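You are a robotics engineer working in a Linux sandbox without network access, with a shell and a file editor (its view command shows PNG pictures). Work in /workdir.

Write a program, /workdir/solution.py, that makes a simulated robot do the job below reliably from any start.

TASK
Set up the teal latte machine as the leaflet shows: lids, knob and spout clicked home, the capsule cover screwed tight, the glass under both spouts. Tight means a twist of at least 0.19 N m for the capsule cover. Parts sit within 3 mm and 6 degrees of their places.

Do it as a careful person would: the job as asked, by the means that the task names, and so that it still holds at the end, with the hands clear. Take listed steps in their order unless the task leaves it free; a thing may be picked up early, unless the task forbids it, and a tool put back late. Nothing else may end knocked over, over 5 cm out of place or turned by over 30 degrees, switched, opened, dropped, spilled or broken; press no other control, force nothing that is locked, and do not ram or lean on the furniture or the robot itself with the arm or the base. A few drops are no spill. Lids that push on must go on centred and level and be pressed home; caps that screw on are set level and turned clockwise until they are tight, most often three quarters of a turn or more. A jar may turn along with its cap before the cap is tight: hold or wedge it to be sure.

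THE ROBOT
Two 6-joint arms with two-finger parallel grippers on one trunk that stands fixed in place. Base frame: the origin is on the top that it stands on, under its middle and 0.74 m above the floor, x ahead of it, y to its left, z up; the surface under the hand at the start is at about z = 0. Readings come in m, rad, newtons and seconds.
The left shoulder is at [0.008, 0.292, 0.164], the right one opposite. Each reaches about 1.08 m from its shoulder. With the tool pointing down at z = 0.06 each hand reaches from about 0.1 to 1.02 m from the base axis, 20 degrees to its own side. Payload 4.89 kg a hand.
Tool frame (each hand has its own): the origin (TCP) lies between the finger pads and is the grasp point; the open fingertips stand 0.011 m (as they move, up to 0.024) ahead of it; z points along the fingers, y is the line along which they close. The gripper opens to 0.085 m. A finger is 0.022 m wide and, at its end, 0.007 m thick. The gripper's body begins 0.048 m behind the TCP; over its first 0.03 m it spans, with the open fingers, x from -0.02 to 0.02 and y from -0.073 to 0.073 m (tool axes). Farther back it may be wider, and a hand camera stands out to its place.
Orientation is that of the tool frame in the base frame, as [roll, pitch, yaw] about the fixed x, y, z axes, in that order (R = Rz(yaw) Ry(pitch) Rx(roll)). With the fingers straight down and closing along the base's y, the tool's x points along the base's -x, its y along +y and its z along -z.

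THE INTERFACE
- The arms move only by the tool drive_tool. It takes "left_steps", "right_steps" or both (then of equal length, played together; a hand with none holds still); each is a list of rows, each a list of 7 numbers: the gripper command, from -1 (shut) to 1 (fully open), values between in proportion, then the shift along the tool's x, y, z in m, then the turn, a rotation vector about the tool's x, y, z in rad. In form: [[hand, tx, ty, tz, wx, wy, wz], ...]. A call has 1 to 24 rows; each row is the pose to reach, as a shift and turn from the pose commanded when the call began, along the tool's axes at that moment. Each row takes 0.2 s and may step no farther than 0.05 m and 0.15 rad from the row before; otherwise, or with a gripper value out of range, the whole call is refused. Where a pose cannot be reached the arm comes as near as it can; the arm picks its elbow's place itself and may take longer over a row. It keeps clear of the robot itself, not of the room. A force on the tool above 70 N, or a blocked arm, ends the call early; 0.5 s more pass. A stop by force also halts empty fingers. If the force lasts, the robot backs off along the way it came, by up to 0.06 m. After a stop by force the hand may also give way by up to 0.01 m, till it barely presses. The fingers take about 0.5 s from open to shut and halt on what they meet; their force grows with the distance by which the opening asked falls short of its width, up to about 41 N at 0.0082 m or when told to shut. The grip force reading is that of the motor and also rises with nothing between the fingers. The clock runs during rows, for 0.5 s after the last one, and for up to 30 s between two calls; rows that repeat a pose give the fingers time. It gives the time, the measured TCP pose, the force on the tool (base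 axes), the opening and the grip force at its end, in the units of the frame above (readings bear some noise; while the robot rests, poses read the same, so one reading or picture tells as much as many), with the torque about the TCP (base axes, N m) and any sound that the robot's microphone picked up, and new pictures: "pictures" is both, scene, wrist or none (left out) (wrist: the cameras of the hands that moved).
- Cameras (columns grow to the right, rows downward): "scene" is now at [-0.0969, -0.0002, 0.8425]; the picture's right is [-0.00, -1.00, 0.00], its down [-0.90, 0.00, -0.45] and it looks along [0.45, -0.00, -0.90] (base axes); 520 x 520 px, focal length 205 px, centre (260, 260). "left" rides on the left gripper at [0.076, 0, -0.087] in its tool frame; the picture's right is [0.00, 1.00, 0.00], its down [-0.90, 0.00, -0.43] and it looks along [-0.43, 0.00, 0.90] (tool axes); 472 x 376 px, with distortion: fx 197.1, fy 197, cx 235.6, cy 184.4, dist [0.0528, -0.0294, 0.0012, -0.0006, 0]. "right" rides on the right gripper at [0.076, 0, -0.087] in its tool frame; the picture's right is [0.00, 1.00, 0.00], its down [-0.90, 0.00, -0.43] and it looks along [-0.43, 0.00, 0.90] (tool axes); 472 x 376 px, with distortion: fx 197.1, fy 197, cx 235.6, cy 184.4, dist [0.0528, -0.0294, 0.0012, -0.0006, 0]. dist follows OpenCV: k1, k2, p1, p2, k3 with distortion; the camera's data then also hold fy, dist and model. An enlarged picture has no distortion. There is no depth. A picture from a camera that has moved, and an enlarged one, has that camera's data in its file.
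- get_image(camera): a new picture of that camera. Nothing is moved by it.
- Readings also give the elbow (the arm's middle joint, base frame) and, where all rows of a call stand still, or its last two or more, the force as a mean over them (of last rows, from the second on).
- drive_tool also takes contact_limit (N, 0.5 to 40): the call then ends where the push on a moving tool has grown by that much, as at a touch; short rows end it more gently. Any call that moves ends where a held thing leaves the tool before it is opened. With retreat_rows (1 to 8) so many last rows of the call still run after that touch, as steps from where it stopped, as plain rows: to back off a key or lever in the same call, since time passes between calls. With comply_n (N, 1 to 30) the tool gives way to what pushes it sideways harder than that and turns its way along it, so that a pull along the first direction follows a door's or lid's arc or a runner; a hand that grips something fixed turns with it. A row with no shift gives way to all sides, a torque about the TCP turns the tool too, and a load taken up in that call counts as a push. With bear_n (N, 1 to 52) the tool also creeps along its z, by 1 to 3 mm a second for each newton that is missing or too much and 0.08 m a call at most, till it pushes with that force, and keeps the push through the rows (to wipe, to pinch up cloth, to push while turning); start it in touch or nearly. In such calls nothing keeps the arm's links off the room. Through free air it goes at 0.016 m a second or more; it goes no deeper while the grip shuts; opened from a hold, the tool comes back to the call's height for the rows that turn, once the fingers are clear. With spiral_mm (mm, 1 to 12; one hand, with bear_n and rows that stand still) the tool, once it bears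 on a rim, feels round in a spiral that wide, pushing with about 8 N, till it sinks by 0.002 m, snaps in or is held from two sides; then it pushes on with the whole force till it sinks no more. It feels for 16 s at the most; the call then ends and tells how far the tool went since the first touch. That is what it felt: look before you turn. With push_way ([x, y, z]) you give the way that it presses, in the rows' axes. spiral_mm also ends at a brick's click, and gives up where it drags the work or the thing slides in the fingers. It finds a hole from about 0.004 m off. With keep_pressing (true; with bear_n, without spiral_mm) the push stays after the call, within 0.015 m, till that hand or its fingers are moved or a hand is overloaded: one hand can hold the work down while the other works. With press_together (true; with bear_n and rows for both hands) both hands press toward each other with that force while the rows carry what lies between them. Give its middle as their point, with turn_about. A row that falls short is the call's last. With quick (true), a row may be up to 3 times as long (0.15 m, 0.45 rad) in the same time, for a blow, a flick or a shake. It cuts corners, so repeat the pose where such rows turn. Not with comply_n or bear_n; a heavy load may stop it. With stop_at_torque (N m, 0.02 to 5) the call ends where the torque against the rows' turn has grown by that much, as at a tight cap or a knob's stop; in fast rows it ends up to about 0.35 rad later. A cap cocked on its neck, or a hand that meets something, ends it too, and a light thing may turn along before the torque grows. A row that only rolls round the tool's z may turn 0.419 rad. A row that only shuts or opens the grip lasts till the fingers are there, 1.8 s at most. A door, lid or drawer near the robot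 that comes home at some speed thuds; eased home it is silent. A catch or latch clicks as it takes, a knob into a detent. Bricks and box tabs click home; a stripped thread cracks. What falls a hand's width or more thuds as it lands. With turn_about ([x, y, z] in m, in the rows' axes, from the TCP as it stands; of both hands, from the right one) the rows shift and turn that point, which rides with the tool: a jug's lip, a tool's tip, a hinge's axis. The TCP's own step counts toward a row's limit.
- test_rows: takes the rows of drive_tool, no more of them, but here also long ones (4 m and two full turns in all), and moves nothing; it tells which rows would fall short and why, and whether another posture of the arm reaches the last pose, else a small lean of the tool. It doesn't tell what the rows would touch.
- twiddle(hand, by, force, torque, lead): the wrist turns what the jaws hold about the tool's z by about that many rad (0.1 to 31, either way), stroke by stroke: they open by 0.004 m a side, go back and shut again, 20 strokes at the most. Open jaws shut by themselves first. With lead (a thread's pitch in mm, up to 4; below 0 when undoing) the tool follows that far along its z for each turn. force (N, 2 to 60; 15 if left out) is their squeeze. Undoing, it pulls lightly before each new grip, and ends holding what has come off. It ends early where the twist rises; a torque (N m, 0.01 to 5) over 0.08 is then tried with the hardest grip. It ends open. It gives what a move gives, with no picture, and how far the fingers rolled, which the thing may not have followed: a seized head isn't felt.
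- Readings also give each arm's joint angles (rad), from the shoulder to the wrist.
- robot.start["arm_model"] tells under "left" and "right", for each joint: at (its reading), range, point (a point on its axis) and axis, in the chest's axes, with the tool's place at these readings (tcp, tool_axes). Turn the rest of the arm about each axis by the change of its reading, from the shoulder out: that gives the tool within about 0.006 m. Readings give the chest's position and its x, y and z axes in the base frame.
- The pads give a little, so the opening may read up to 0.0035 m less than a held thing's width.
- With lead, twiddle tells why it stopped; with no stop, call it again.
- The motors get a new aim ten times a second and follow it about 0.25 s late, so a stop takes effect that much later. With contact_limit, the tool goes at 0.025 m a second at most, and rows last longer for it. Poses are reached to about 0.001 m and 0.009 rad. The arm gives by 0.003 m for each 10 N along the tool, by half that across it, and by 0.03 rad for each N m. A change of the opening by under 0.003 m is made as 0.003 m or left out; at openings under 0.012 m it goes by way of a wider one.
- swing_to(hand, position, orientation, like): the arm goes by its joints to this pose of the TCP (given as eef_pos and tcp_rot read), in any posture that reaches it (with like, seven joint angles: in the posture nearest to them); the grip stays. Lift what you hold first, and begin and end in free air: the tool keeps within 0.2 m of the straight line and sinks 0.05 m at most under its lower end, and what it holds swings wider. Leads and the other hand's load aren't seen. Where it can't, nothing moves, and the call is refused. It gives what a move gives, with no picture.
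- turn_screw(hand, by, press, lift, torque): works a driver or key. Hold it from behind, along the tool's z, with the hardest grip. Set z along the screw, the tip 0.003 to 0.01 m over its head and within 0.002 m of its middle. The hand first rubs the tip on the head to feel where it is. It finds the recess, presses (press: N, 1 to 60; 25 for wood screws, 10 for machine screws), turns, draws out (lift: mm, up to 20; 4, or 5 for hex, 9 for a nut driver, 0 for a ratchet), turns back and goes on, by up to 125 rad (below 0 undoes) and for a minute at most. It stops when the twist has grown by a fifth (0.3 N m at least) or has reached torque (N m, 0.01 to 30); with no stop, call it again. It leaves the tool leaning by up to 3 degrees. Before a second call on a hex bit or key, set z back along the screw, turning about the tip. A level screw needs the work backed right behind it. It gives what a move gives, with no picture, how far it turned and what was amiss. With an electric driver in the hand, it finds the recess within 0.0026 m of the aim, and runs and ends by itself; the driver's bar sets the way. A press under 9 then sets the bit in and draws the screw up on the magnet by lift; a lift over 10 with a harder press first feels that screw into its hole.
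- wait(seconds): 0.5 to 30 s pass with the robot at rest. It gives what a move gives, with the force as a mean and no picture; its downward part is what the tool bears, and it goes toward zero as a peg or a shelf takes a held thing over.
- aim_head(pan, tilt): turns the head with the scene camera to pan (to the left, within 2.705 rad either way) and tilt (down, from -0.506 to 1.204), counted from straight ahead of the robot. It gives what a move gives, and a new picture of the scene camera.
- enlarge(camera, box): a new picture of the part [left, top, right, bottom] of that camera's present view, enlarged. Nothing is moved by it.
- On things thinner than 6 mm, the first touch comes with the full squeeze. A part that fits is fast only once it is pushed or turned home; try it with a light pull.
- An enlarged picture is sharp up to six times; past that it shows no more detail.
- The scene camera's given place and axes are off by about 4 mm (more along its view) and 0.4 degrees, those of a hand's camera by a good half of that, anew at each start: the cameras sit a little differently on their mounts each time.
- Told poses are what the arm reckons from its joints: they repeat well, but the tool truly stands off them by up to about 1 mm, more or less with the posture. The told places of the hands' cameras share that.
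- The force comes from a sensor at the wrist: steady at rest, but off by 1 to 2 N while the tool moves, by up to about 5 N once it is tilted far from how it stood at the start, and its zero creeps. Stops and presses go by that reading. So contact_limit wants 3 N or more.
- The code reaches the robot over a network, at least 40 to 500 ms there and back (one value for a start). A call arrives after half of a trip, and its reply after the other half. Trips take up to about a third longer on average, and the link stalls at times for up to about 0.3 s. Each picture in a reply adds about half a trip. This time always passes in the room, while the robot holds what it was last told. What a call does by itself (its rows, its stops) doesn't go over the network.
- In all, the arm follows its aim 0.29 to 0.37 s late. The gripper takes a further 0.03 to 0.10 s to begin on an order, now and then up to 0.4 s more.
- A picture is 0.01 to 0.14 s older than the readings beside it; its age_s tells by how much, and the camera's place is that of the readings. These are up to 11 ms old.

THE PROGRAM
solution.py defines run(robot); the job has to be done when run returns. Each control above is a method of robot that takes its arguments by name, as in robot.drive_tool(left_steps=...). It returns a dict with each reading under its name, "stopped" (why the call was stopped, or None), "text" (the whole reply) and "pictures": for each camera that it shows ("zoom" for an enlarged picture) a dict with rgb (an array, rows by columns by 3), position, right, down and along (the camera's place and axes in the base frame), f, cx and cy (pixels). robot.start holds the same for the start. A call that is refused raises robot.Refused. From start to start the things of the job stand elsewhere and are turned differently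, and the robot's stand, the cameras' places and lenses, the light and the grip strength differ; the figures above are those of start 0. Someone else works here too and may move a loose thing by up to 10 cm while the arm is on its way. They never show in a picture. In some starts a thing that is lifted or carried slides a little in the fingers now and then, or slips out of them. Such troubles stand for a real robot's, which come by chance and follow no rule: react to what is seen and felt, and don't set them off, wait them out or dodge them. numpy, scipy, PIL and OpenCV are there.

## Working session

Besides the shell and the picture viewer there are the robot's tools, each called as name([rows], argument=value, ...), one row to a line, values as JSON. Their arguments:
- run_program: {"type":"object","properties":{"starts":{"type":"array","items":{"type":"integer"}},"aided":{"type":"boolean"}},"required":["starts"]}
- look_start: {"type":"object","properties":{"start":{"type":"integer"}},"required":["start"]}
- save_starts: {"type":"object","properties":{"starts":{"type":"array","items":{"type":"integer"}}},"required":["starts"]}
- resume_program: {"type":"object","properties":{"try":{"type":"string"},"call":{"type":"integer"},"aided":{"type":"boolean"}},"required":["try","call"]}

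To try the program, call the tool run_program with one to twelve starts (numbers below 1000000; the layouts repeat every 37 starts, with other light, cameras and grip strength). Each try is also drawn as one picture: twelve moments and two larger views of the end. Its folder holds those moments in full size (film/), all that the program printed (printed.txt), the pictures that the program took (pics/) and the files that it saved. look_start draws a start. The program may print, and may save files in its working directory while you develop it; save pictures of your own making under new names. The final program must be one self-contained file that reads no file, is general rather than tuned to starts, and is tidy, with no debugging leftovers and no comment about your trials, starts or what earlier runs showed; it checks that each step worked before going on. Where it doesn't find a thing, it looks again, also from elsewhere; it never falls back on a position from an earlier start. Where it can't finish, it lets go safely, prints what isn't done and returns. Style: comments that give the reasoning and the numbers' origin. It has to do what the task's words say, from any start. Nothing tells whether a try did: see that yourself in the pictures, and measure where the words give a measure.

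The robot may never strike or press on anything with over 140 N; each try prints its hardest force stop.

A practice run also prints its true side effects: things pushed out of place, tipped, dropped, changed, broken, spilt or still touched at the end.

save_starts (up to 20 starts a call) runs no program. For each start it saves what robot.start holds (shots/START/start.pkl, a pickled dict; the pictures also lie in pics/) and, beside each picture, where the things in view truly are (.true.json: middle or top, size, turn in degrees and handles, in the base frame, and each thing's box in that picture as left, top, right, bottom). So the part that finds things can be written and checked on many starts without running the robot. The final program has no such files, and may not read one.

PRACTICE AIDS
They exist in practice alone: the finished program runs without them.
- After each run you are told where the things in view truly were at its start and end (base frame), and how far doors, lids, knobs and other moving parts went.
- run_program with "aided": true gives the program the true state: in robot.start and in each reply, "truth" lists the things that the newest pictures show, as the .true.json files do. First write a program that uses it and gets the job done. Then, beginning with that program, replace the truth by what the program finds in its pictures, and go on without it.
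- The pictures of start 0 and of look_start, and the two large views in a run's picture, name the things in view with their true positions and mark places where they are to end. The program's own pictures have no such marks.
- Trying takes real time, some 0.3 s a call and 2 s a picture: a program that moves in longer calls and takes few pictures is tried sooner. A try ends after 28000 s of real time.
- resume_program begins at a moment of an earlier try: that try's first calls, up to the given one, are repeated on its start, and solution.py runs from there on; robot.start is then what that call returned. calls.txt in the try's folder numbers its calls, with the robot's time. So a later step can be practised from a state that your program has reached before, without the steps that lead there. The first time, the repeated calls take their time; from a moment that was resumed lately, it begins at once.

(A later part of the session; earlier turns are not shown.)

```bash
cd /workdir && cat src/d_view.py src/f_arm.py
```

```text
# ----------------------------------------------------- pictures and fitting

class View:
    """One undistorted picture with its camera.

    'told' is the camera's pose as the robot reckons it; 'mount' (shared by all views of
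    that camera) holds the correction for how it really sits. What may hide things in this
    picture is listed in 'screens', as (shape, pose), and in 'balls', as (x, y, z, radius).
    """

    def __init__(self, picture, told, mount, screens=(), balls=np.zeros((0, 4))):
        rgb = picture['rgb']
        self.f, self.centre = picture['f'], np.array([picture['cx'], picture['cy']]) - .5
        if 'dist' in picture:
            K = np.array([[self.f, 0, self.centre[0]], [0, self.f, self.centre[1]], [0, 0, 1]])
            maps = cv2.initUndistortRectifyMap(K, np.array(picture['dist'], float), None, K,
                                               rgb.shape[1::-1], cv2.CV_32FC1)
            rgb = cv2.remap(rgb, *maps, cv2.INTER_LINEAR, borderMode=cv2.BORDER_REPLICATE)
        self.rgb = rgb
        self.size = np.array(rgb.shape[1::-1])
        self.told, self.mount, self.screens, self.balls = told, mount, list(screens), balls
        self._slopes = {}

    @property
    def pose(self):
        return self.told @ nudge(self.mount)

    def pixels(self, in_camera):
        return in_camera[..., :2] / np.maximum(in_camera[..., 2:], 1e-3) * self.f + self.centre

    def project(self, points):
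        return self.pixels(apply(inv(self.pose), points))

    def inside(self, pixels, border=3):
        return ((pixels > border) & (pixels < self.size - 1 - border)).all(-1)

    def slopes(self, blur):
        """Colour gradients (x and y for r, g, b) at this blur, in units of their own grain."""
        if blur not in self._slopes:
            # The logarithm makes an edge equally strong in light and in shade.
            image = cv2.GaussianBlur(np.log(self.rgb.astype(np.float32) + 25), (0, 0), blur)
            both = np.dstack([cv2.Sobel(image, -1, 1, 0), cv2.Sobel(image, -1, 0, 1)])
            grain = np.percentile(np.linalg.norm(both[::3, ::3], axis=2), 35)
            self._slopes[blur] = both / max(grain, .02 / blur)
        return self._slopes[blur]

    def response(self, pixels, normals, tone, blur):
        """How strong an edge across these normals is at these pixels (rows by columns)."""
        g = cv2.remap(self.slopes(blur), pixels.astype(np.float32), None, cv2.INTER_LINEAR)
        nx, ny = normals[..., :1], normals[..., 1:]
        across = g[..., :3] * nx + g[..., 3:] * ny
        along = g[..., 3:] * nx - g[..., :3] * ny
        strength = np.sqrt(np.maximum((across ** 2 - 2 * along ** 2).sum(-1), 0))
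        return np.where(tone * across.sum(-1) < 0, 0, strength)

    def hidden(self, in_camera, own=None):
        """Which of these points of the camera's frame lie behind something other than their own shape."""
        pose = self.pose
        middles, rays = apply(inv(pose), self.balls[:, :3]), unit(in_camera)
        along = rays @ middles.T
        hidden = ((along > 0) & (along < np.linalg.norm(in_camera, axis=1)[:, None])
                  & ((middles ** 2).sum(1) - along ** 2 < self.balls[:, 3] ** 2)).any(1)
        for screen, place in self.screens:
            if screen.solids is not getattr(own, 'solids', None) and not hidden.all():
                there = inv(place) @ pose
                hidden[~hidden] = screen.hides(apply(there, in_camera[~hidden]), there[:3, 3], 1.2 * MM)
        return hidden

    def edges(self, shape, seen):
        """The samples of a shape that show here, with their pixels and normals in the picture.

        'seen' is the shape's pose in the camera's frame.
        """
        s = shape.samples[shape.shown(np.linalg.inv(seen)[:3, 3])]
        in_camera = apply(seen, s[:, :3])
        pixels = self.pixels(in_camera)
        step = self.pixels(apply(seen, s[:, :3] + 1e-4 * s[:, 3:6])) - pixels
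        # An edge that runs towards the camera is foreshortened, and counts for less.
        share = np.minimum(np.linalg.norm(step, axis=1) * in_camera[:, 2] / self.f / 1e-4, 1)
        keep = self.inside(pixels) & (in_camera[:, 2] > .03) & (share > .25)
        keep[keep] = ~self.hidden(in_camera[keep], shape)
        normals = unit(step[keep])[:, ::-1] * (1, -1)
        return s[keep], pixels[keep], normals, in_camera[keep, 2], (share * s[:, 14])[keep]


def firmness(strength):
    """0 for grain, towards 1 for any true edge: strong edges must not outvote faint ones."""
    return strength ** 2 / (strength ** 2 + 9)


def match(view, shape, seen, reach):
    """Pair each edge sample with the likeliest edge of the picture within reach (m) of it."""
    s, pixels, normals, depth, weight = view.edges(shape, seen)
    if len(s) < 4:
        return None
    scale = view.f / np.median(depth)
    span = max(2.5, reach * scale)
    offsets = np.linspace(-span, span, 2 * min(30, int(2 * span)) + 1)
    probe = pixels[:, None] + normals[:, None] * offsets[:, None]
    strength = view.response(probe, normals[:, None], s[:, 13:14], 1.2 if span < 12 else 2.)
    left, middle, right = strength[:, :-2], strength[:, 1:-1], strength[:, 2:]
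    merit = ((middle >= left) & (middle > right)) * firmness(middle) * middle ** .25
    merit = merit * np.exp(-(offsets[1:-1] / span) ** 2 * 1.5)
    row, best = np.arange(len(s)), merit.argmax(1)
    a, b, c = left[row, best], middle[row, best], right[row, best]
    peak = np.clip((a - c) / np.minimum(2 * (a - 2 * b + c), -1e-6), -.5, .5)
    offset = offsets[best + 1] + peak * (offsets[1] - offsets[0])
    return dict(points=s[:, :3], normals=normals, found=pixels + normals * offset[:, None],
                metres=depth / view.f, full=weight, offset=offset,
                weight=weight * firmness(b) * (merit[row, best] > 0))


def fit(terms, start, spread, reaches=(4, 2.5, 1.5, 1, .7, .7)):
    """Move the parameters till the shapes' edges lie on those of the pictures.

    terms: (view, shape, function from the parameters to the shape's pose in the camera's
    frame). spread: how far each parameter is expected to be from its start. reaches: the
    shrinking search width, in mm. Gives the parameters, the share of the edges that were
    met, and the standard errors.
    """
    start, spread = np.array(start, float), np.array(spread, float)
    x = start.copy()
    error = spread
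    for reach in reaches:
        pairs = [(view, seen, match(view, shape, seen(x), reach * MM)) for view, shape, seen in terms]
        pairs = [pair for pair in pairs if pair[2]]
        if not pairs:
            return x, 0., spread

        def gaps(x):
            return np.concatenate([((view.pixels(apply(seen(x), m['points'])) - m['found'])
                                    * m['normals']).sum(1) * m['metres'] for view, seen, m in pairs])

        weight, full, metres = (np.concatenate([m[key] for _, _, m in pairs])
                                for key in ('weight', 'full', 'metres'))
        gap = gaps(x)
        slope = np.array([(gaps(x + step) - gap) / 1e-3 for step in np.diag(spread * 1e-3)]).T
        # Neighbouring samples err together, hence the generous 0.6 mm for each.
        noise = np.maximum(.6 * MM, metres)
        here, change = (x - start) / spread, np.zeros(len(x))
        for _ in range(6):
            width = np.maximum(reach * .3 * MM, .6 * metres)
            w = weight / (1 + ((gap + slope @ change) / width) ** 2) ** 2 / noise ** 2
            normal = slope.T @ (slope * w[:, None]) + np.eye(len(x))
            change = -np.linalg.solve(normal, slope.T @ (w * gap) + here)
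        x = x + change * spread
        error = np.sqrt(np.diag(np.linalg.inv(normal))) * spread
    met = np.exp(-(gaps(x) / np.maximum(.7 * MM, 1.3 * metres)) ** 2)
    return x, float((weight * met).sum() / full.sum()), error


def support(views, shape, pose, reach):
    """The share of a shape's edges that have an edge of the pictures within reach (m)."""
    matches = [m for m in (match(view, shape, inv(view.pose) @ pose, reach) for view in views) if m]
    near = sum(m['weight'] @ np.exp(-(m['offset'] * m['metres'] / reach) ** 2) for m in matches)
    return near / sum(m['full'].sum() for m in matches) if matches else 0.


def refit(views, shape, pose, spread, reaches=(5, 3, 2, 1.2, .8, .8), about=None):
    """A shape's pose by these views, and the share of its edges that they show there.

    The spread counts in the shape's own frame, or in the frame 'about'.
    """
    about = pose if about is None else about
    rest = inv(about) @ pose
    terms = [(view, shape, lambda x, seen=inv(view.pose) @ about: seen @ nudge(x) @ rest) for view in views]
    x, met, _ = fit(terms, np.zeros(6), spread, reaches)
    return about @ nudge(x) @ rest, met


# ------------------------------------------------------------------- arms

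class Arm:
    """The kinematics of one arm, elbow up, with the lengths of robot.start['arm_model'].

    The left arm is the mirror image of the right one, so both are worked out as a right arm.
    """
    UPPER, FORE, SHOULDER, ASIDE, WRIST, TOOL = .425, .392, .164, .134, .1, .2421
    # The joints' ranges less a reserve, and off the stretched elbow and the flat wrist,
    # where small steps of the tool ask for large ones of the joints.
    LOW = np.array([-2.9, -1.6, .3, -1.05, .4, -2.97])
    HIGH = np.array([2.9, 1.9, 2.81, 4.65, 2.74, 2.97])
    # Radii of the balls of links(): column, shoulder, upper arm, elbow, forearm, wrist.
    RADII = np.repeat([.078, .066, .058, .066, .048, .05], [3, 3, 6, 4, 6, 8])

    def __init__(self, base):
        self.mirror = np.array([1., -np.sign(base[1]), 1.])
        self.base = np.array([base[0], -abs(base[1]), self.SHOULDER])

    @staticmethod
    def _plane(pan):
        return np.c_[np.cos(pan), np.sin(pan), 0 * pan], np.c_[-np.sin(pan), np.cos(pan), 0 * pan]

    def solve(self, poses):
        """Joint angles for each of these tool poses; NaN where there are none."""
        poses = np.reshape(poses, (-1, 4, 4))
        x, z, tcp = (poses[:, :3, k] * self.mirror for k in (0, 2, 3))
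        wrist = tcp - self.TOOL * z - self.base
        with np.errstate(invalid='ignore'):
            pan = np.arctan2(wrist[:, 1], wrist[:, 0]) - np.arcsin(self.ASIDE / np.hypot(*wrist[:, :2].T))
            ahead, side = self._plane(pan)
            link = unit(np.cross(z, side))
            end = wrist - self.WRIST * link
            far, high = (end * ahead).sum(1), end[:, 2]
            elbow = np.arccos((far ** 2 + high ** 2 - self.UPPER ** 2 - self.FORE ** 2) / (2 * self.UPPER * self.FORE))
            lift = np.arctan2(far, high) - np.arctan2(self.FORE * np.sin(elbow), self.UPPER + self.FORE * np.cos(elbow))
            pitch = lift + elbow + math.pi / 2 - np.arctan2((link * ahead).sum(1), link[:, 2])
            roll = np.arctan2((x * np.cross(link, z)).sum(1), -(x * link).sum(1))
            joints = np.c_[pan, lift, elbow, wrap(pitch - 1.8) + 1.8, np.arccos((z * side).sum(1)), roll]
        joints[~((joints > self.LOW) & (joints < self.HIGH)).all(1)] = np.nan
        return joints

    def links(self, joints):
        """The tool poses, and the middles of the balls that fill the links, for these joints."""
        pan, lift, elbow, pitch, swing, roll = np.reshape(joints, (-1, 6)).T
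        ahead, side = self._plane(pan)

        def leaning(angle):
            return np.sin(angle)[:, None] * ahead + np.cos(angle)[:, None] * UP

        upper, fore = self.UPPER * leaning(lift), self.FORE * leaning(lift + elbow)
        link = leaning(lift + elbow + math.pi / 2 - pitch)
        z = np.cos(swing)[:, None] * side + np.sin(swing)[:, None] * np.cross(side, link)
        x = np.sin(roll)[:, None] * np.cross(link, z) - np.cos(roll)[:, None] * link
        end = upper + fore + self.ASIDE * side
        wrist = end + self.WRIST * link
        balls = ([0 * side + UP * d for d in (-.13, -.06, .01)] + [side * d for d in (.07, .115, .158)]
                 + [upper * k / 7 + .138 * side for k in range(1, 7)] + [upper + side * d for d in (.158, .11, .06, .01)]
                 + [upper + fore * k / 7 + .007 * side for k in range(1, 7)]
                 + [end - side * d for d in (.145, .095, .05)] + [end + link * d for d in (-.02, .04)]
                 + [wrist + z * d for d in (-.02, .02, .05)])
        poses = np.tile(np.eye(4), (len(pan), 1, 1))
        x, z = x * self.mirror, z * self.mirror
        poses[:, :3] = np.dstack([x, np.cross(z, x), z, (self.base + wrist) * self.mirror + self.TOOL * z])
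        return poses, (self.base + np.stack(balls, 1)) * self.mirror


def carried(poses, points):
    """These points of the tool frame, for each of the poses."""
    return points[:, :3] @ poses[:, :3, :3].transpose(0, 2, 1) + poses[:, None, :3, 3]


def block_gaps(points, frame, size):
    """Distance from each point to a block with rounded upright corners; negative inside."""
    local = np.abs((points - frame[:3, 3]) @ frame[:3, :3]) - size[:3]
    x, y, z = local[..., 0] + size[3], local[..., 1] + size[3], local[..., 2]
    side = np.hypot(np.maximum(x, 0), np.maximum(y, 0)) + np.minimum(np.maximum(x, y), 0) - size[3]
    return np.hypot(np.maximum(side, 0), np.maximum(z, 0)) + np.minimum(np.maximum(side, z), 0)


def blocks_of(places):
    return [(pose @ frame, size) for thing, pose in places.items() for frame, size in thing.shape.blocks]


def clearance(points, places):
    """Distance from each point to the nearest of these things."""
    return np.min([np.ones(points.shape[:-1])] + [block_gaps(points, *block) for block in blocks_of(places)], axis=0)


def ball_gaps(middles, radii, others, other_radii):
    """The least gap between two sets of balls, for each row."""
    squares = ((middles ** 2).sum(-1)[..., None] + (others ** 2).sum(-1)[..., None, :]
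               - 2 * middles @ np.swapaxes(others, -1, -2))
    return (np.sqrt(np.maximum(squares, 0)) - radii[:, None] - other_radii).min((-1, -2))


def small_steps(postures):
    return np.vstack([np.linspace(a, b, 2 + int(np.abs(b - a).max() / .025)) for a, b in zip(postures, postures[1:])])


class Space:
    """The room that one arm has, among the things at their places and beside the other arm."""
    FAR = .05

    def __init__(self, arm, places, other, other_joints):
        """With other_joints None, the other arm counts only with its fixed column."""
        self.arm = arm
        self.blocks = blocks_of(places)
        poses, links = other.links(np.zeros(6) if other_joints is None else other_joints)
        body = hand_balls(.085)[1]
        count = 3 if other_joints is None else None
        self.other = np.vstack([links[0], carried(poses, body)[0], poses[0, :3, 3]])[:count]
        # The robot itself refuses to come close to its other arm.
        self.other_radii = np.r_[other.RADII, body[:, 3], .055][:count] + .02
        # The shoulder sweeps low round the column. No way leads past a tall thing that stands there.
        swings = np.arange(-100, 101) * .025
        shoulders = arm.links(np.outer(arm.joints[0] + swings, (1, 0, 0, 0, 0, 0)))[1][:, 3:6]
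        gaps = (clearance(shoulders, places) - arm.RADII[3:6]).min(1)
        blocked = swings[gaps < min(6 * MM, gaps[100] - MM)]
        self.pans = arm.joints[0] + np.r_[blocked[blocked < 0].max(initial=-9), blocked[blocked > 0].min(initial=9)]

    def gaps(self, joints, width, load=None, landing=False):
        """The least free distance (FAR at the most, -1 out of reach) in each posture.

        load is (part, its pose in the tool). In landing, the fingers may come down close to
        what lies under them. The links, whose balls are rough, get 4 mm on top.
        """
        joints = np.reshape(joints, (-1, 6))
        gaps = np.full(len(joints), -1.)
        valid = np.isfinite(joints).all(1) & (joints[:, 0] > self.pans[0]) & (joints[:, 0] < self.pans[1])
        if not valid.any():
            return gaps
        poses, links = self.arm.links(joints[valid])
        fingers, body = hand_balls(round(width, 3))
        if load:
            hull = apply(load[1], load[0].shape.hull)
            fingers = np.vstack([fingers, np.c_[hull, np.full(len(hull), 2 * MM)]])
        groups = [(links[:, 6:], self.arm.RADII[6:] + 4 * MM, False),
                  (carried(poses, body), body[:, 3], False), (carried(poses, fingers), fingers[:, 3], landing)]
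        least = np.full(len(poses), self.FAR)
        for middles, radii, lands in groups:
            least = np.minimum(least, ball_gaps(middles, radii, self.other, self.other_radii))
            centre, lowest = middles.mean(1), (middles[..., 2] - radii).min(1)
            extent = (np.linalg.norm(middles - centre[:, None], axis=2) + radii).max(1)
            for frame, size in self.blocks:
                rows = block_gaps(centre, frame, size) - extent < least
                if lands:
                    rows &= lowest < frame[2, 3] + np.abs(frame[2, :3]) @ size[:3] - MM
                if rows.any():
                    least[rows] = np.minimum(least[rows], (block_gaps(middles[rows], frame, size) - radii).min(1))
        for middles, radii, _ in groups[1:]:
            least = np.minimum(least, ball_gaps(middles, radii, links[:, :20], self.arm.RADII[:20] + .01))
        gaps[valid] = least
        return gaps

    def line_gaps(self, lines, width):
        """The least gap along each of these chains of tool poses, which lead to a part or away from it."""
        joints = self.arm.solve(lines).reshape(len(lines), -1, 6)
        # A jump of a joint means that the wrist would have to unwind on the way.
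        joints[~(np.abs(np.diff(joints, axis=1)).max((1, 2), initial=0) < 1)] = np.nan
        return self.gaps(joints, width, landing=True).reshape(len(lines), -1).min(1)

    def route(self, start, goal, width, load=None):
        """Joint angles, in small steps, of a free way between two postures; or None.

        The lowest way straight over the things comes first: a load that slips then falls least far.
        """
        ends = np.array([start, goal])
        tight = self.gaps(ends, width, load) - 1.5 * MM
        poses = self.arm.links(ends)[0]

        def free(postures):
            """Away from its ends a way keeps 20 mm clear of everything."""
            away = np.linalg.norm(self.arm.links(postures)[0][:, None, :3, 3] - poses[:, :3, 3], axis=2)
            needed = np.minimum(.02, (tight + .1 * np.maximum(away - .03, 0)).min(1))
            return self.gaps(postures, width, load) >= needed

        def climb(end, height):
            """The postures up from one end; a tilted hand may first draw back from under something."""
            pose = poses[end]
            rise = max(0, height - pose[2, 3]) * UP
            back = -.05 * unit(pose[:3, 2] * (1, 1, 0)) + min(.02, rise[2]) * UP
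            for first in (rise / 4, back):
                way = np.vstack([ends[end], self.arm.solve([shift(*first + (rise - first[2] * UP) * k / 3) @ pose
                                                            for k in range(4)])])
                if np.isfinite(way).all() and free(small_steps(way)).all():
                    return way
            return ends[end:end + 1]

        for height in np.arange(poses[:, 2, 3].min(), .56, .04):
            way = small_steps([*climb(0, height), *climb(1, height)[::-1]])
            if free(way[::4]).all() and free(way).all():
                return way
        return self.roam([list(climb(end, .3)) for end in (0, 1)], free)

    def roam(self, stems, free):
        """Grow a tree of free ways from each stem, towards chance postures, till the two meet."""
        chance = np.random.default_rng(0)
        trees = [[stem[:k + 1] for k in range(len(stem))] for stem in stems]

        def grow(tree, target):
            way = min(tree, key=lambda way: norm((way[-1] - target) * (1, 1, 1, .5, .5, .2)))
            steps = small_steps([way[-1], target])
            count = int(np.argmin(np.r_[free(steps), False]))
            if count == len(steps) or count > 4:
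                tree.append(way + [steps[-1 if count == len(steps) else count - 3]])
            return count == len(steps)

        for attempt in range(200):
            stray = chance.normal(0, (.4, .35, .45, .25, .25, .6))
            # The wrist makes up for shoulder and elbow, so that the hand stays about as level as it is.
            stray[3] += stray[1] + stray[2]
            target = stems[0][-1] + (stems[1][-1] - stems[0][-1]) * chance.uniform() + stray
            first, second = trees[::1 if attempt % 2 else -1]
            grow(first, np.clip(target, self.arm.LOW + .1, self.arm.HIGH - .1))
            if grow(second, first[-1][-1]):
                way, kept = trees[0][-1] + trees[1][-1][::-1], [0]
                while kept[-1] < len(way) - 1:
                    kept.append(next(k for k in range(len(way) - 1, kept[-1], -1)
                                     if k == kept[-1] + 1 or free(small_steps([way[kept[-1]], way[k]])).all()))
                return small_steps([way[k] for k in kept])
        return None
```

```bash
cd /workdir && cat src/g_cell.py src/h_plan.py
```

```text
# -------------------------------------------------------------- the robot

class Trouble(Exception):
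    """A step has not worked; the text tells what was seen or felt."""


class Hand(Arm):
    """An arm with its latest readings, its camera, and what it holds: (part, its pose in the tool)."""

    def __init__(self, side, start):
        super().__init__(start['arm_model'][side]['point'][0])
        self.side = side
        self.opening = .085
        self.load = None
        self.read(start)
        self.camera = Camera(side, start['pictures'][side], self.pose)

    def read(self, reply):
        self.pose = shift(*reply[self.side + '_eef_pos'])
        self.pose[:3, :3] = Rotation.from_euler('xyz', reply[self.side + '_tcp_rot']).as_matrix()
        self.joints = np.delete(reply[self.side + '_joint angles'], 2)
        self.width = float(np.clip(reply[self.side + '_gripper_width'], 0, .085))
        self.force = np.array(reply[self.side + '_contact_force'], float)

    @property
    def load_pose(self):
        return self.pose @ self.load[1]

    def carrying_to(self, pose):
        """The tool pose that brings the load to this pose."""
        return pose @ inv(self.load[1])


class Camera:
    """A camera's whole view, and how it rides on its carrier."""

    def __init__(self, name, picture, carrier):
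        self.name = name
        self.mount = np.zeros(6)
        told = shift(*picture['position'])
        told[:3, :3] = Rotation.from_matrix(np.transpose([picture[k] for k in ('right', 'down', 'along')])).as_matrix()
        self.whole = View(picture, told, self.mount)
        self.on_carrier = inv(carrier) @ told

    def box_around(self, points, carrier, margin):
        """The part of the view that shows these points, with a margin (m) round them."""
        in_camera = apply(inv(carrier @ self.on_carrier), points)
        pixels, size = self.whole.pixels(in_camera), self.whole.size
        pad = margin * self.whole.f / max(in_camera[:, 2].min(), .05)
        low, high = np.clip(pixels.min(0) - pad, 0, size), np.clip(pixels.max(0) + pad, 0, size)
        # Enlarging by more than six shows no more detail.
        span = size * np.clip(((high - low) / size).max(), 1 / 6, 1)
        corner = np.clip((low + high - span) / 2, 0, size - span)
        return [int(round(edge)) for edge in (*corner, *(corner + span))]


def eased(length):
    """Stops from 0 to 1 along a way that is this many full steps long, slower at both ends.

    The last stop comes twice: the arm lags by a third of a second, and readings are wanted at rest.
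    """
    speeds = [min(1., .35 * (k + 1)) for k in range(int(length / 2) + 3)]
    count = next(n for n in range(1, len(speeds) + 1) if 2 * sum(speeds[:n]) >= length)
    steps = np.array(speeds[:count] + speeds[count - 1::-1] + [0])
    return np.cumsum(steps) / steps.sum()


class Cell:
    """The robot, and where the things are thought to be."""

    def __init__(self, robot):
        self.robot = robot
        self.hands = [Hand('left', robot.start), Hand('right', robot.start)]
        self.scene = Camera('scene', robot.start['pictures']['scene'], np.eye(4))
        self.places = {BENCH: np.eye(4), MAST: np.eye(4)}
        self.clicked = False

    def call(self, control, **arguments):
        try:
            reply = getattr(self.robot, control)(**arguments)
        except self.robot.Refused as refusal:
            raise Trouble(f'{control} was refused: {refusal}') from refusal
        for hand in self.hands:
            if hand.side + '_eef_pos' in reply:
                hand.read(reply)
        self.clicked |= 'snap' in reply['text']
        return reply

    def other(self, hand):
        return self.hands[hand is self.hands[0]]

    def space(self, hand):
        return Space(hand, self.places, self.other(hand), self.other(hand).joints)

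    def drive(self, hand, poses, **options):
        """Play these tool poses as rows. Gives the last reply, at the first stop at the latest."""
        origin = hand.pose
        for first in range(0, len(poses), 24):
            steps = [inv(origin) @ pose for pose in poses[first:first + 24]]
            rows = [[hand.opening / .0425 - 1, *map(float, step[:3, 3]), *map(float, rotvec(step))] for step in steps]
            reply = self.call('drive_tool', **{hand.side + '_steps': rows}, **options)
            # Shut on a load, the fingers stand some 8 mm wider than they are asked to.
            if hand.load and hand.width < hand.opening + MM:
                part, hand.load = hand.load[0], None
                raise Trouble(f'the {part.name} has slipped out of the fingers')
            if reply['stopped']:
                break
            origin = origin @ steps[-1]
        return reply

    def line(self, hand, goal, step=.02, **options):
        """Go straight to the goal, by at most this step (m) a row."""
        way = inv(hand.pose) @ goal
        length = max(norm(way[:3, 3]) / step, norm(rotvec(way)) / .1)
        return self.drive(hand, [between(hand.pose, goal, share) for share in eased(length)], **options)

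    def go(self, hand, goal, step=.02, **options):
        """Go straight to the goal, where nothing should be in the way."""
        reply = self.line(hand, goal, step, **options)
        if reply['stopped']:
            raise Trouble(f'the {hand.side} hand was stopped: {reply["stopped"]}')

    def settle(self, hand, goal, point=(0, 0, 0), within=.2 * MM):
        """Work off what the joints' play leaves between the goal and this point of the tool."""
        for _ in range(4):
            if norm((apply(goal, point) - apply(hand.pose, point))[:2]) < within:
                break
            self.go(hand, goal)

    def jaws(self, hand, opening):
        hand.opening = float(np.clip(opening, 0, .085))
        self.drive(hand, [hand.pose] * 2)

    def travel(self, hand, goal):
        """Go to this tool pose, or to these joint angles, by a way that is clear of everything."""
        joints = goal if goal.ndim == 1 else hand.solve(goal)[0]
        if np.abs(joints - hand.joints).max() < .01:
            return
        way = self.space(hand).route(hand.joints, joints, hand.width, hand.load) if np.isfinite(joints).all() else None
        if way is None:
            raise Trouble(f'no free way for the {hand.side} hand')
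        poses = hand.links(way)[0]
        # Rows may step 0.05 m and 0.15 rad; a load is carried more gently.
        lengths = [max(norm(b[:3, 3] - a[:3, 3]) / (.03 if hand.load else .04), norm(rotvec(inv(a) @ b)) / .125)
                   for a, b in zip(poses, poses[1:])]
        along = np.r_[0, np.cumsum(lengths)]
        stops = eased(along[-1]) * along[-1]
        rows = hand.links(np.transpose([np.interp(stops, along, q) for q in way.T]))[0]
        reply = self.drive(hand, rows)
        if reply['stopped']:
            raise Trouble(f'the {hand.side} hand was stopped: {reply["stopped"]}')
        if norm(hand.pose[:3, 3] - poses[-1, :3, 3]) > .01:
            raise Trouble(f'the {hand.side} hand fell short of its goal')

    def screens(self):
        """All that may hide an edge from a camera: shapes with their poses, and the balls of the arms."""
        shapes = [(thing.shape, pose) for thing, pose in self.places.items() if thing not in (BENCH, ROOM)]
        for hand in self.hands:
            shapes.append((hand_shape(round(hand.width, 3)), hand.pose))
            if hand.load:
                shapes.append((hand.load[0].shape, hand.load_pose))
        return shapes, np.vstack([np.c_[hand.links(hand.joints)[1][0], hand.RADII] for hand in self.hands])

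    def look(self, hand, points=None, margin=.012):
        """A picture by this hand's camera (None: the scene camera), enlarged to these points."""
        camera, carrier = (hand.camera, hand.pose) if hand else (self.scene, np.eye(4))
        if points is None:
            picture = self.call('get_image', camera=camera.name)['pictures'][camera.name]
        else:
            box = camera.box_around(points, carrier, margin)
            picture = self.call('enlarge', camera=camera.name, box=box)['pictures']['zoom']
        return View(picture, carrier @ camera.on_carrier, camera.mount, *self.screens())


# --------------------------------------------------------------- planning

# tool: the grip, in the part's frame. goal: the part's pose at the end. rest: the idle arm's joints.
Plan = namedtuple('Plan', 'cost hand rest tool width goal')

# Room between each finger and a part, on the way to it and from it.
PLAY = 6 * MM
# The tray is let into its bay this far out, so that the fingers stay in front of the machine.
TRAY_OUT = 26 * MM
# An idle arm holds its hand high: (pan in degrees towards the middle, lift, elbow).
RESTS = np.array([(pan * DEG, lift, elbow, lift + elbow, math.pi / 2, 0) for pan, lift, elbow in
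                  ((0, -.15, 1.35), (0, -.65, 1.55), (-25, -.15, 1.35), (20, -.15, 1.2), (25, -.65, 1.55),
                   (45, -.1, 1.), (45, -.4, 1.1), (60, -.05, .75), (60, -.35, .9), (75, 0, .6), (75, -.25, .7))])


def opened(width):
    return min(.085, width + 2 * PLAY)


def chain(corners, count):
    """Poses along the straight lines between these."""
    return [corners[0]] + [between(a, b, k / count) for a, b in zip(corners, corners[1:]) for k in range(1, count + 1)]


def hover(part, pose, tool):
    """The tool above its grip on a part, with the fingertips 35 mm higher than the part."""
    tool = pose @ tool
    return raised(tool, pose[2, 3] + part.height + .035 - apply(tool, (0, 0, fingertip(.085)))[2])


def backed(tool):
    """The tool drawn back so far that its fingers are clear of what they held."""
    return tool @ shift(z=-.05)


def without(places, *things):
    return {thing: pose for thing, pose in places.items() if thing not in things}


def on_bench(pose):
    return pose[2, 3] < 3 * MM


class Planner(Cell):
    """Works out which hand takes a part, how, and what has to make way first."""

    def __init__(self, robot):
        super().__init__(robot)
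        self.seated = []

    def loose(self, places):
        return {part: places[part] for part in PARTS if part in places and part not in self.seated + list(IN_BLOCK)}

    def seat_of(self, part, host=None):
        """Where the hand lets go of a part, by its host's place or by this pose of the host."""
        seat = (self.places[part.host] if host is None else host) @ part.seat
        return seat @ shift(y=-TRAY_OUT) if part is TRAY else seat

    def way_in(self, part, goal):
        """A part's poses on its way to a goal: where it is looked at, just before it enters, and there."""
        def off(front, height):
            return shift(*self.places[MACHINE][:3, :3] @ (0, -front, height)) @ goal

        if on_bench(goal):
            return [off(0, .04), off(0, 4 * MM), goal]
        if part is GLASS:
            # It slides in from the front: the milk spout passes only 5 mm over its rim.
            return [off(.08, 2.5 * MM), off(0, 2.5 * MM), goal]
        # The hand is too tall to lift the grid straight over the tray, under the machine's head.
        return [off(.02 * (part is GRID), part.depth + .035), off(0, part.depth + 3 * MM), goal]

    def tray_push(self, hand, places):
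        """The shut fingers' poses above the tray's front, before it, and where it is home; or None."""
        machine, fingers = self.places[MACHINE], hand_balls(0)[0]
        ways = []
        for lean, spin in itertools.product((12, 22), (0, 45, -45, 90, -90)):
            tool = tool_at((3 * MM, 0, .018), 90 * DEG, lean * DEG, 0) @ turn(z=spin * DEG)
            middles = apply(tool, fingers[:, :3])
            foremost = (middles[:, 1] + fingers[:, 3])[middles[:, 2] < .032].max()
            ways.append([machine @ shift(0, -.082 - foremost - front, height) @ tool
                         for front, height in ((TRAY_OUT + 6 * MM, .05), (TRAY_OUT + 6 * MM, 0), (0, 0))])
        space = Space(hand, without(places, TRAY), self.other(hand), None)
        gaps = space.line_gaps([chain(way, 3) for way in ways], 0)
        return ways[gaps.argmax()] if gaps.max() > 3 * MM else None

    def fingertip_press(self, hand, part):
        """The shut fingers' poses above a part's top and on it; or None."""
        top, ways = apply(self.places[part], (0, 0, part.height)), []
        for tilt, yaw in itertools.product((0, 12, -12, 25, -25), range(0, 360, 30)):
            # A tilted hand presses with the lower corner of its pads, 11 mm off their middle.
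            tool = tool_at(top, yaw * DEG, tilt * DEG, 0) @ shift(x=-11 * MM * np.sign(tilt))
            ways.append([raised(tool, .03), tool])
        gaps = Space(hand, without(self.places, part), self.other(hand), self.other(hand).joints).line_gaps(ways, 0)
        costs = np.arange(len(ways)) // 12 + .2 * np.abs(hand.solve([way[0] for way in ways]) - hand.joints).sum(1)
        costs = np.where(gaps > 3 * MM, costs + .01 / np.maximum(gaps, 1e-4), np.inf)
        return ways[costs.argmin()] if np.isfinite(costs.min()) else None

    def rests(self, hand):
        """The postures in which this arm may idle, its present one first."""
        rests = RESTS[Space(hand, self.places, self.other(hand), None).gaps(RESTS, .085) > .012]
        return sorted(rests, key=lambda rest: np.abs(rest - hand.joints).max() > .05) or [hand.joints]

    def options(self, part, places, line):
        """For each hand and each grip that has room along line(tool): the cost, the part's turn, and the line."""
        out = {}
        for hand in self.hands:
            space = Space(hand, without(places, part), self.other(hand), None)
            for index, grip in enumerate(part.grips):
                lines = [line(spin @ grip.tool) for spin in part.turns]
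                gaps = space.line_gaps(lines, opened(grip.width))
                pan, _, elbow, _, _, roll = hand.solve([poses[-1] for poses in lines]).T
                strain = .15 * np.abs(roll) + 3 * np.maximum(np.abs(elbow - 1.7) - .7, 0) + 1.5 * np.maximum(pan - .8, 0)
                costs = np.where(gaps > 2.5 * MM, .02 / np.maximum(gaps, 1e-4) + strain, np.inf)
                best = costs.argmin()
                if np.isfinite(costs[best]):
                    out[hand, index] = costs[best], part.turns[best], lines[best]
        return out

    def takes(self, part, places):
        pose = places[part]
        return self.options(part, places, lambda tool: chain([hover(part, pose, tool), pose @ tool], 3))

    def puts(self, part, goal, places):
        way = chain(self.way_in(part, goal), 3)
        hulls = np.array([apply(pose, part.shape.hull) for pose in way])
        if clearance(hulls, self.loose(without(places, part))).min() < 4 * MM:
            return {}
        out = self.options(part, places, lambda tool: [pose @ tool for pose in way] + [backed(goal @ tool)])
        if on_bench(goal):
            return out
        # The cover is turned about the tool's axis, and a push across that axis bends the wrist.
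        steepest = 0 if part is COVER else 15 if part.catch and part not in IN_BLOCK else 90
        hands = [hand for hand in self.hands if part is not TRAY or self.tray_push(hand, places)]
        return {(hand, index): option for (hand, index), option in out.items()
                if hand in hands and part.grips[index].tilt <= steepest}

    def plan(self, part, goal):
        """The best way to take a part from its place to the goal; or None."""
        takes, puts = self.takes(part, self.places), self.puts(part, goal, self.places)
        beside = {hand: [(rest, Space(hand, {}, self.other(hand), rest)) for rest in self.rests(self.other(hand))]
                  for hand in self.hands}
        plans = []
        for hand, index in filter(puts.get, takes):
            grip, take, put = part.grips[index], takes[hand, index], puts[hand, index]
            joints = hand.solve(take[2] + put[2])
            clear = ((order, rest) for order, (rest, space) in enumerate(beside[hand])
                     if space.gaps(joints, .085).min() > 5 * MM)
            plans += [Plan(take[0] + put[0] + grip.cost + .3 * order, hand, rest, take[1] @ grip.tool, grip.width,
                           goal @ put[1] @ inv(take[1])) for order, rest in itertools.islice(clear, 2)]
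        for plan in sorted(plans, key=lambda plan: plan.cost)[:8]:
            hand = plan.hand
            above, entry = hand.solve([hover(part, self.places[part], plan.tool),
                                       self.way_in(part, plan.goal)[0] @ plan.tool])
            there, back = (Space(hand, places, self.other(hand), plan.rest)
                           for places in (self.places, without(self.places, part)))
            if (there.route(hand.joints, above, .085) is not None
                    and back.route(above, entry, plan.width, (part, inv(plan.tool))) is not None):
                return plan
        return None

    def spots(self, part):
        """Poses on the bench where a part may wait, the roomiest and nearest first."""
        here = self.places[part]
        others = without(self.places, part, BENCH)
        points = np.array([(x, y, .01) for x in np.arange(.1, .53, .02) for y in np.arange(-.44, .47, .02)])
        room = clearance(points, others) - part.radius
        for hand in self.hands:
            # The shoulder sweeps 0.22 m round the arm's foot.
            room = np.minimum(room, np.hypot(*(points - hand.base * hand.mirror)[:, :2].T) - .2 - part.radius / 2)
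        # The lane in front of the bay stays free for the tray, the grid and the glass.
        u, v = apply(inv(self.places[MACHINE]), points)[:, :2].T
        room = np.minimum(room, np.maximum(np.abs(u) - .06, -v - .17) - part.radius)
        away = np.hypot(*(points - here[:3, 3])[:, :2].T)
        merit = np.minimum(room, .07) - .04 * away
        for _ in range(5):
            best = points[merit.argmax()]
            if room[merit.argmax()] < .015:
                return
            for yaw in (0, 90, 45, -45) if part.period and len(part.turns) < 3 else (0,):
                yield standing(*best[:2], yaw_of(self.places[MACHINE]) + yaw * DEG)
            merit[np.hypot(*(points - best)[:, :2].T) < .07] = -1

    def aside(self, part, helps):
        """A plan that sets a loose part down on a free spot where it helps; or None."""
        if self.takes(part, self.places):
            for spot in self.spots(part):
                plan = helps({**self.places, part: spot}) and self.plan(part, spot)
                if plan:
                    return plan
        return None

    def detour(self, part, goal):
        """(part, plan) for a move to a free spot that brings this part nearer to its goal.

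        The part itself may wait there, turned for a better grip, or what stands in its way.
        """
        def direct(places):
            return bool(self.takes(part, places).keys() & self.puts(part, goal, places).keys())

        def by_a_spot(places):
            return bool(self.takes(part, places) and self.puts(part, goal, places))

        loose = self.loose(without(self.places, part))
        if part not in IN_BLOCK and by_a_spot(self.places):
            plan = self.aside(part, direct)
            if plan:
                return part, plan
        # What is in the way shows when the loose parts are put back, the farthest first, on a bare bench.
        places, blocking = without(self.places, *loose), []
        works = direct if direct(places) else by_a_spot
        ends = np.array([self.places[part][:2, 3], goal[:2, 3]])
        nearest = sorted(loose, key=lambda other: np.hypot(*(ends - loose[other][:2, 3]).T).min())
        for other in nearest[::-1] if works(places) else ():
            if works({**places, other: loose[other]}):
                places[other] = loose[other]
            else:
                blocking.insert(0, other)
        # If those are hemmed in themselves, their neighbours go first.
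        for other in blocking + [other for other in nearest[:4] if blocking and other not in blocking]:
            plan = self.aside(other, lambda after: works({**places, other: after[other]}))
            if plan:
                return other, plan
        return None, None
```

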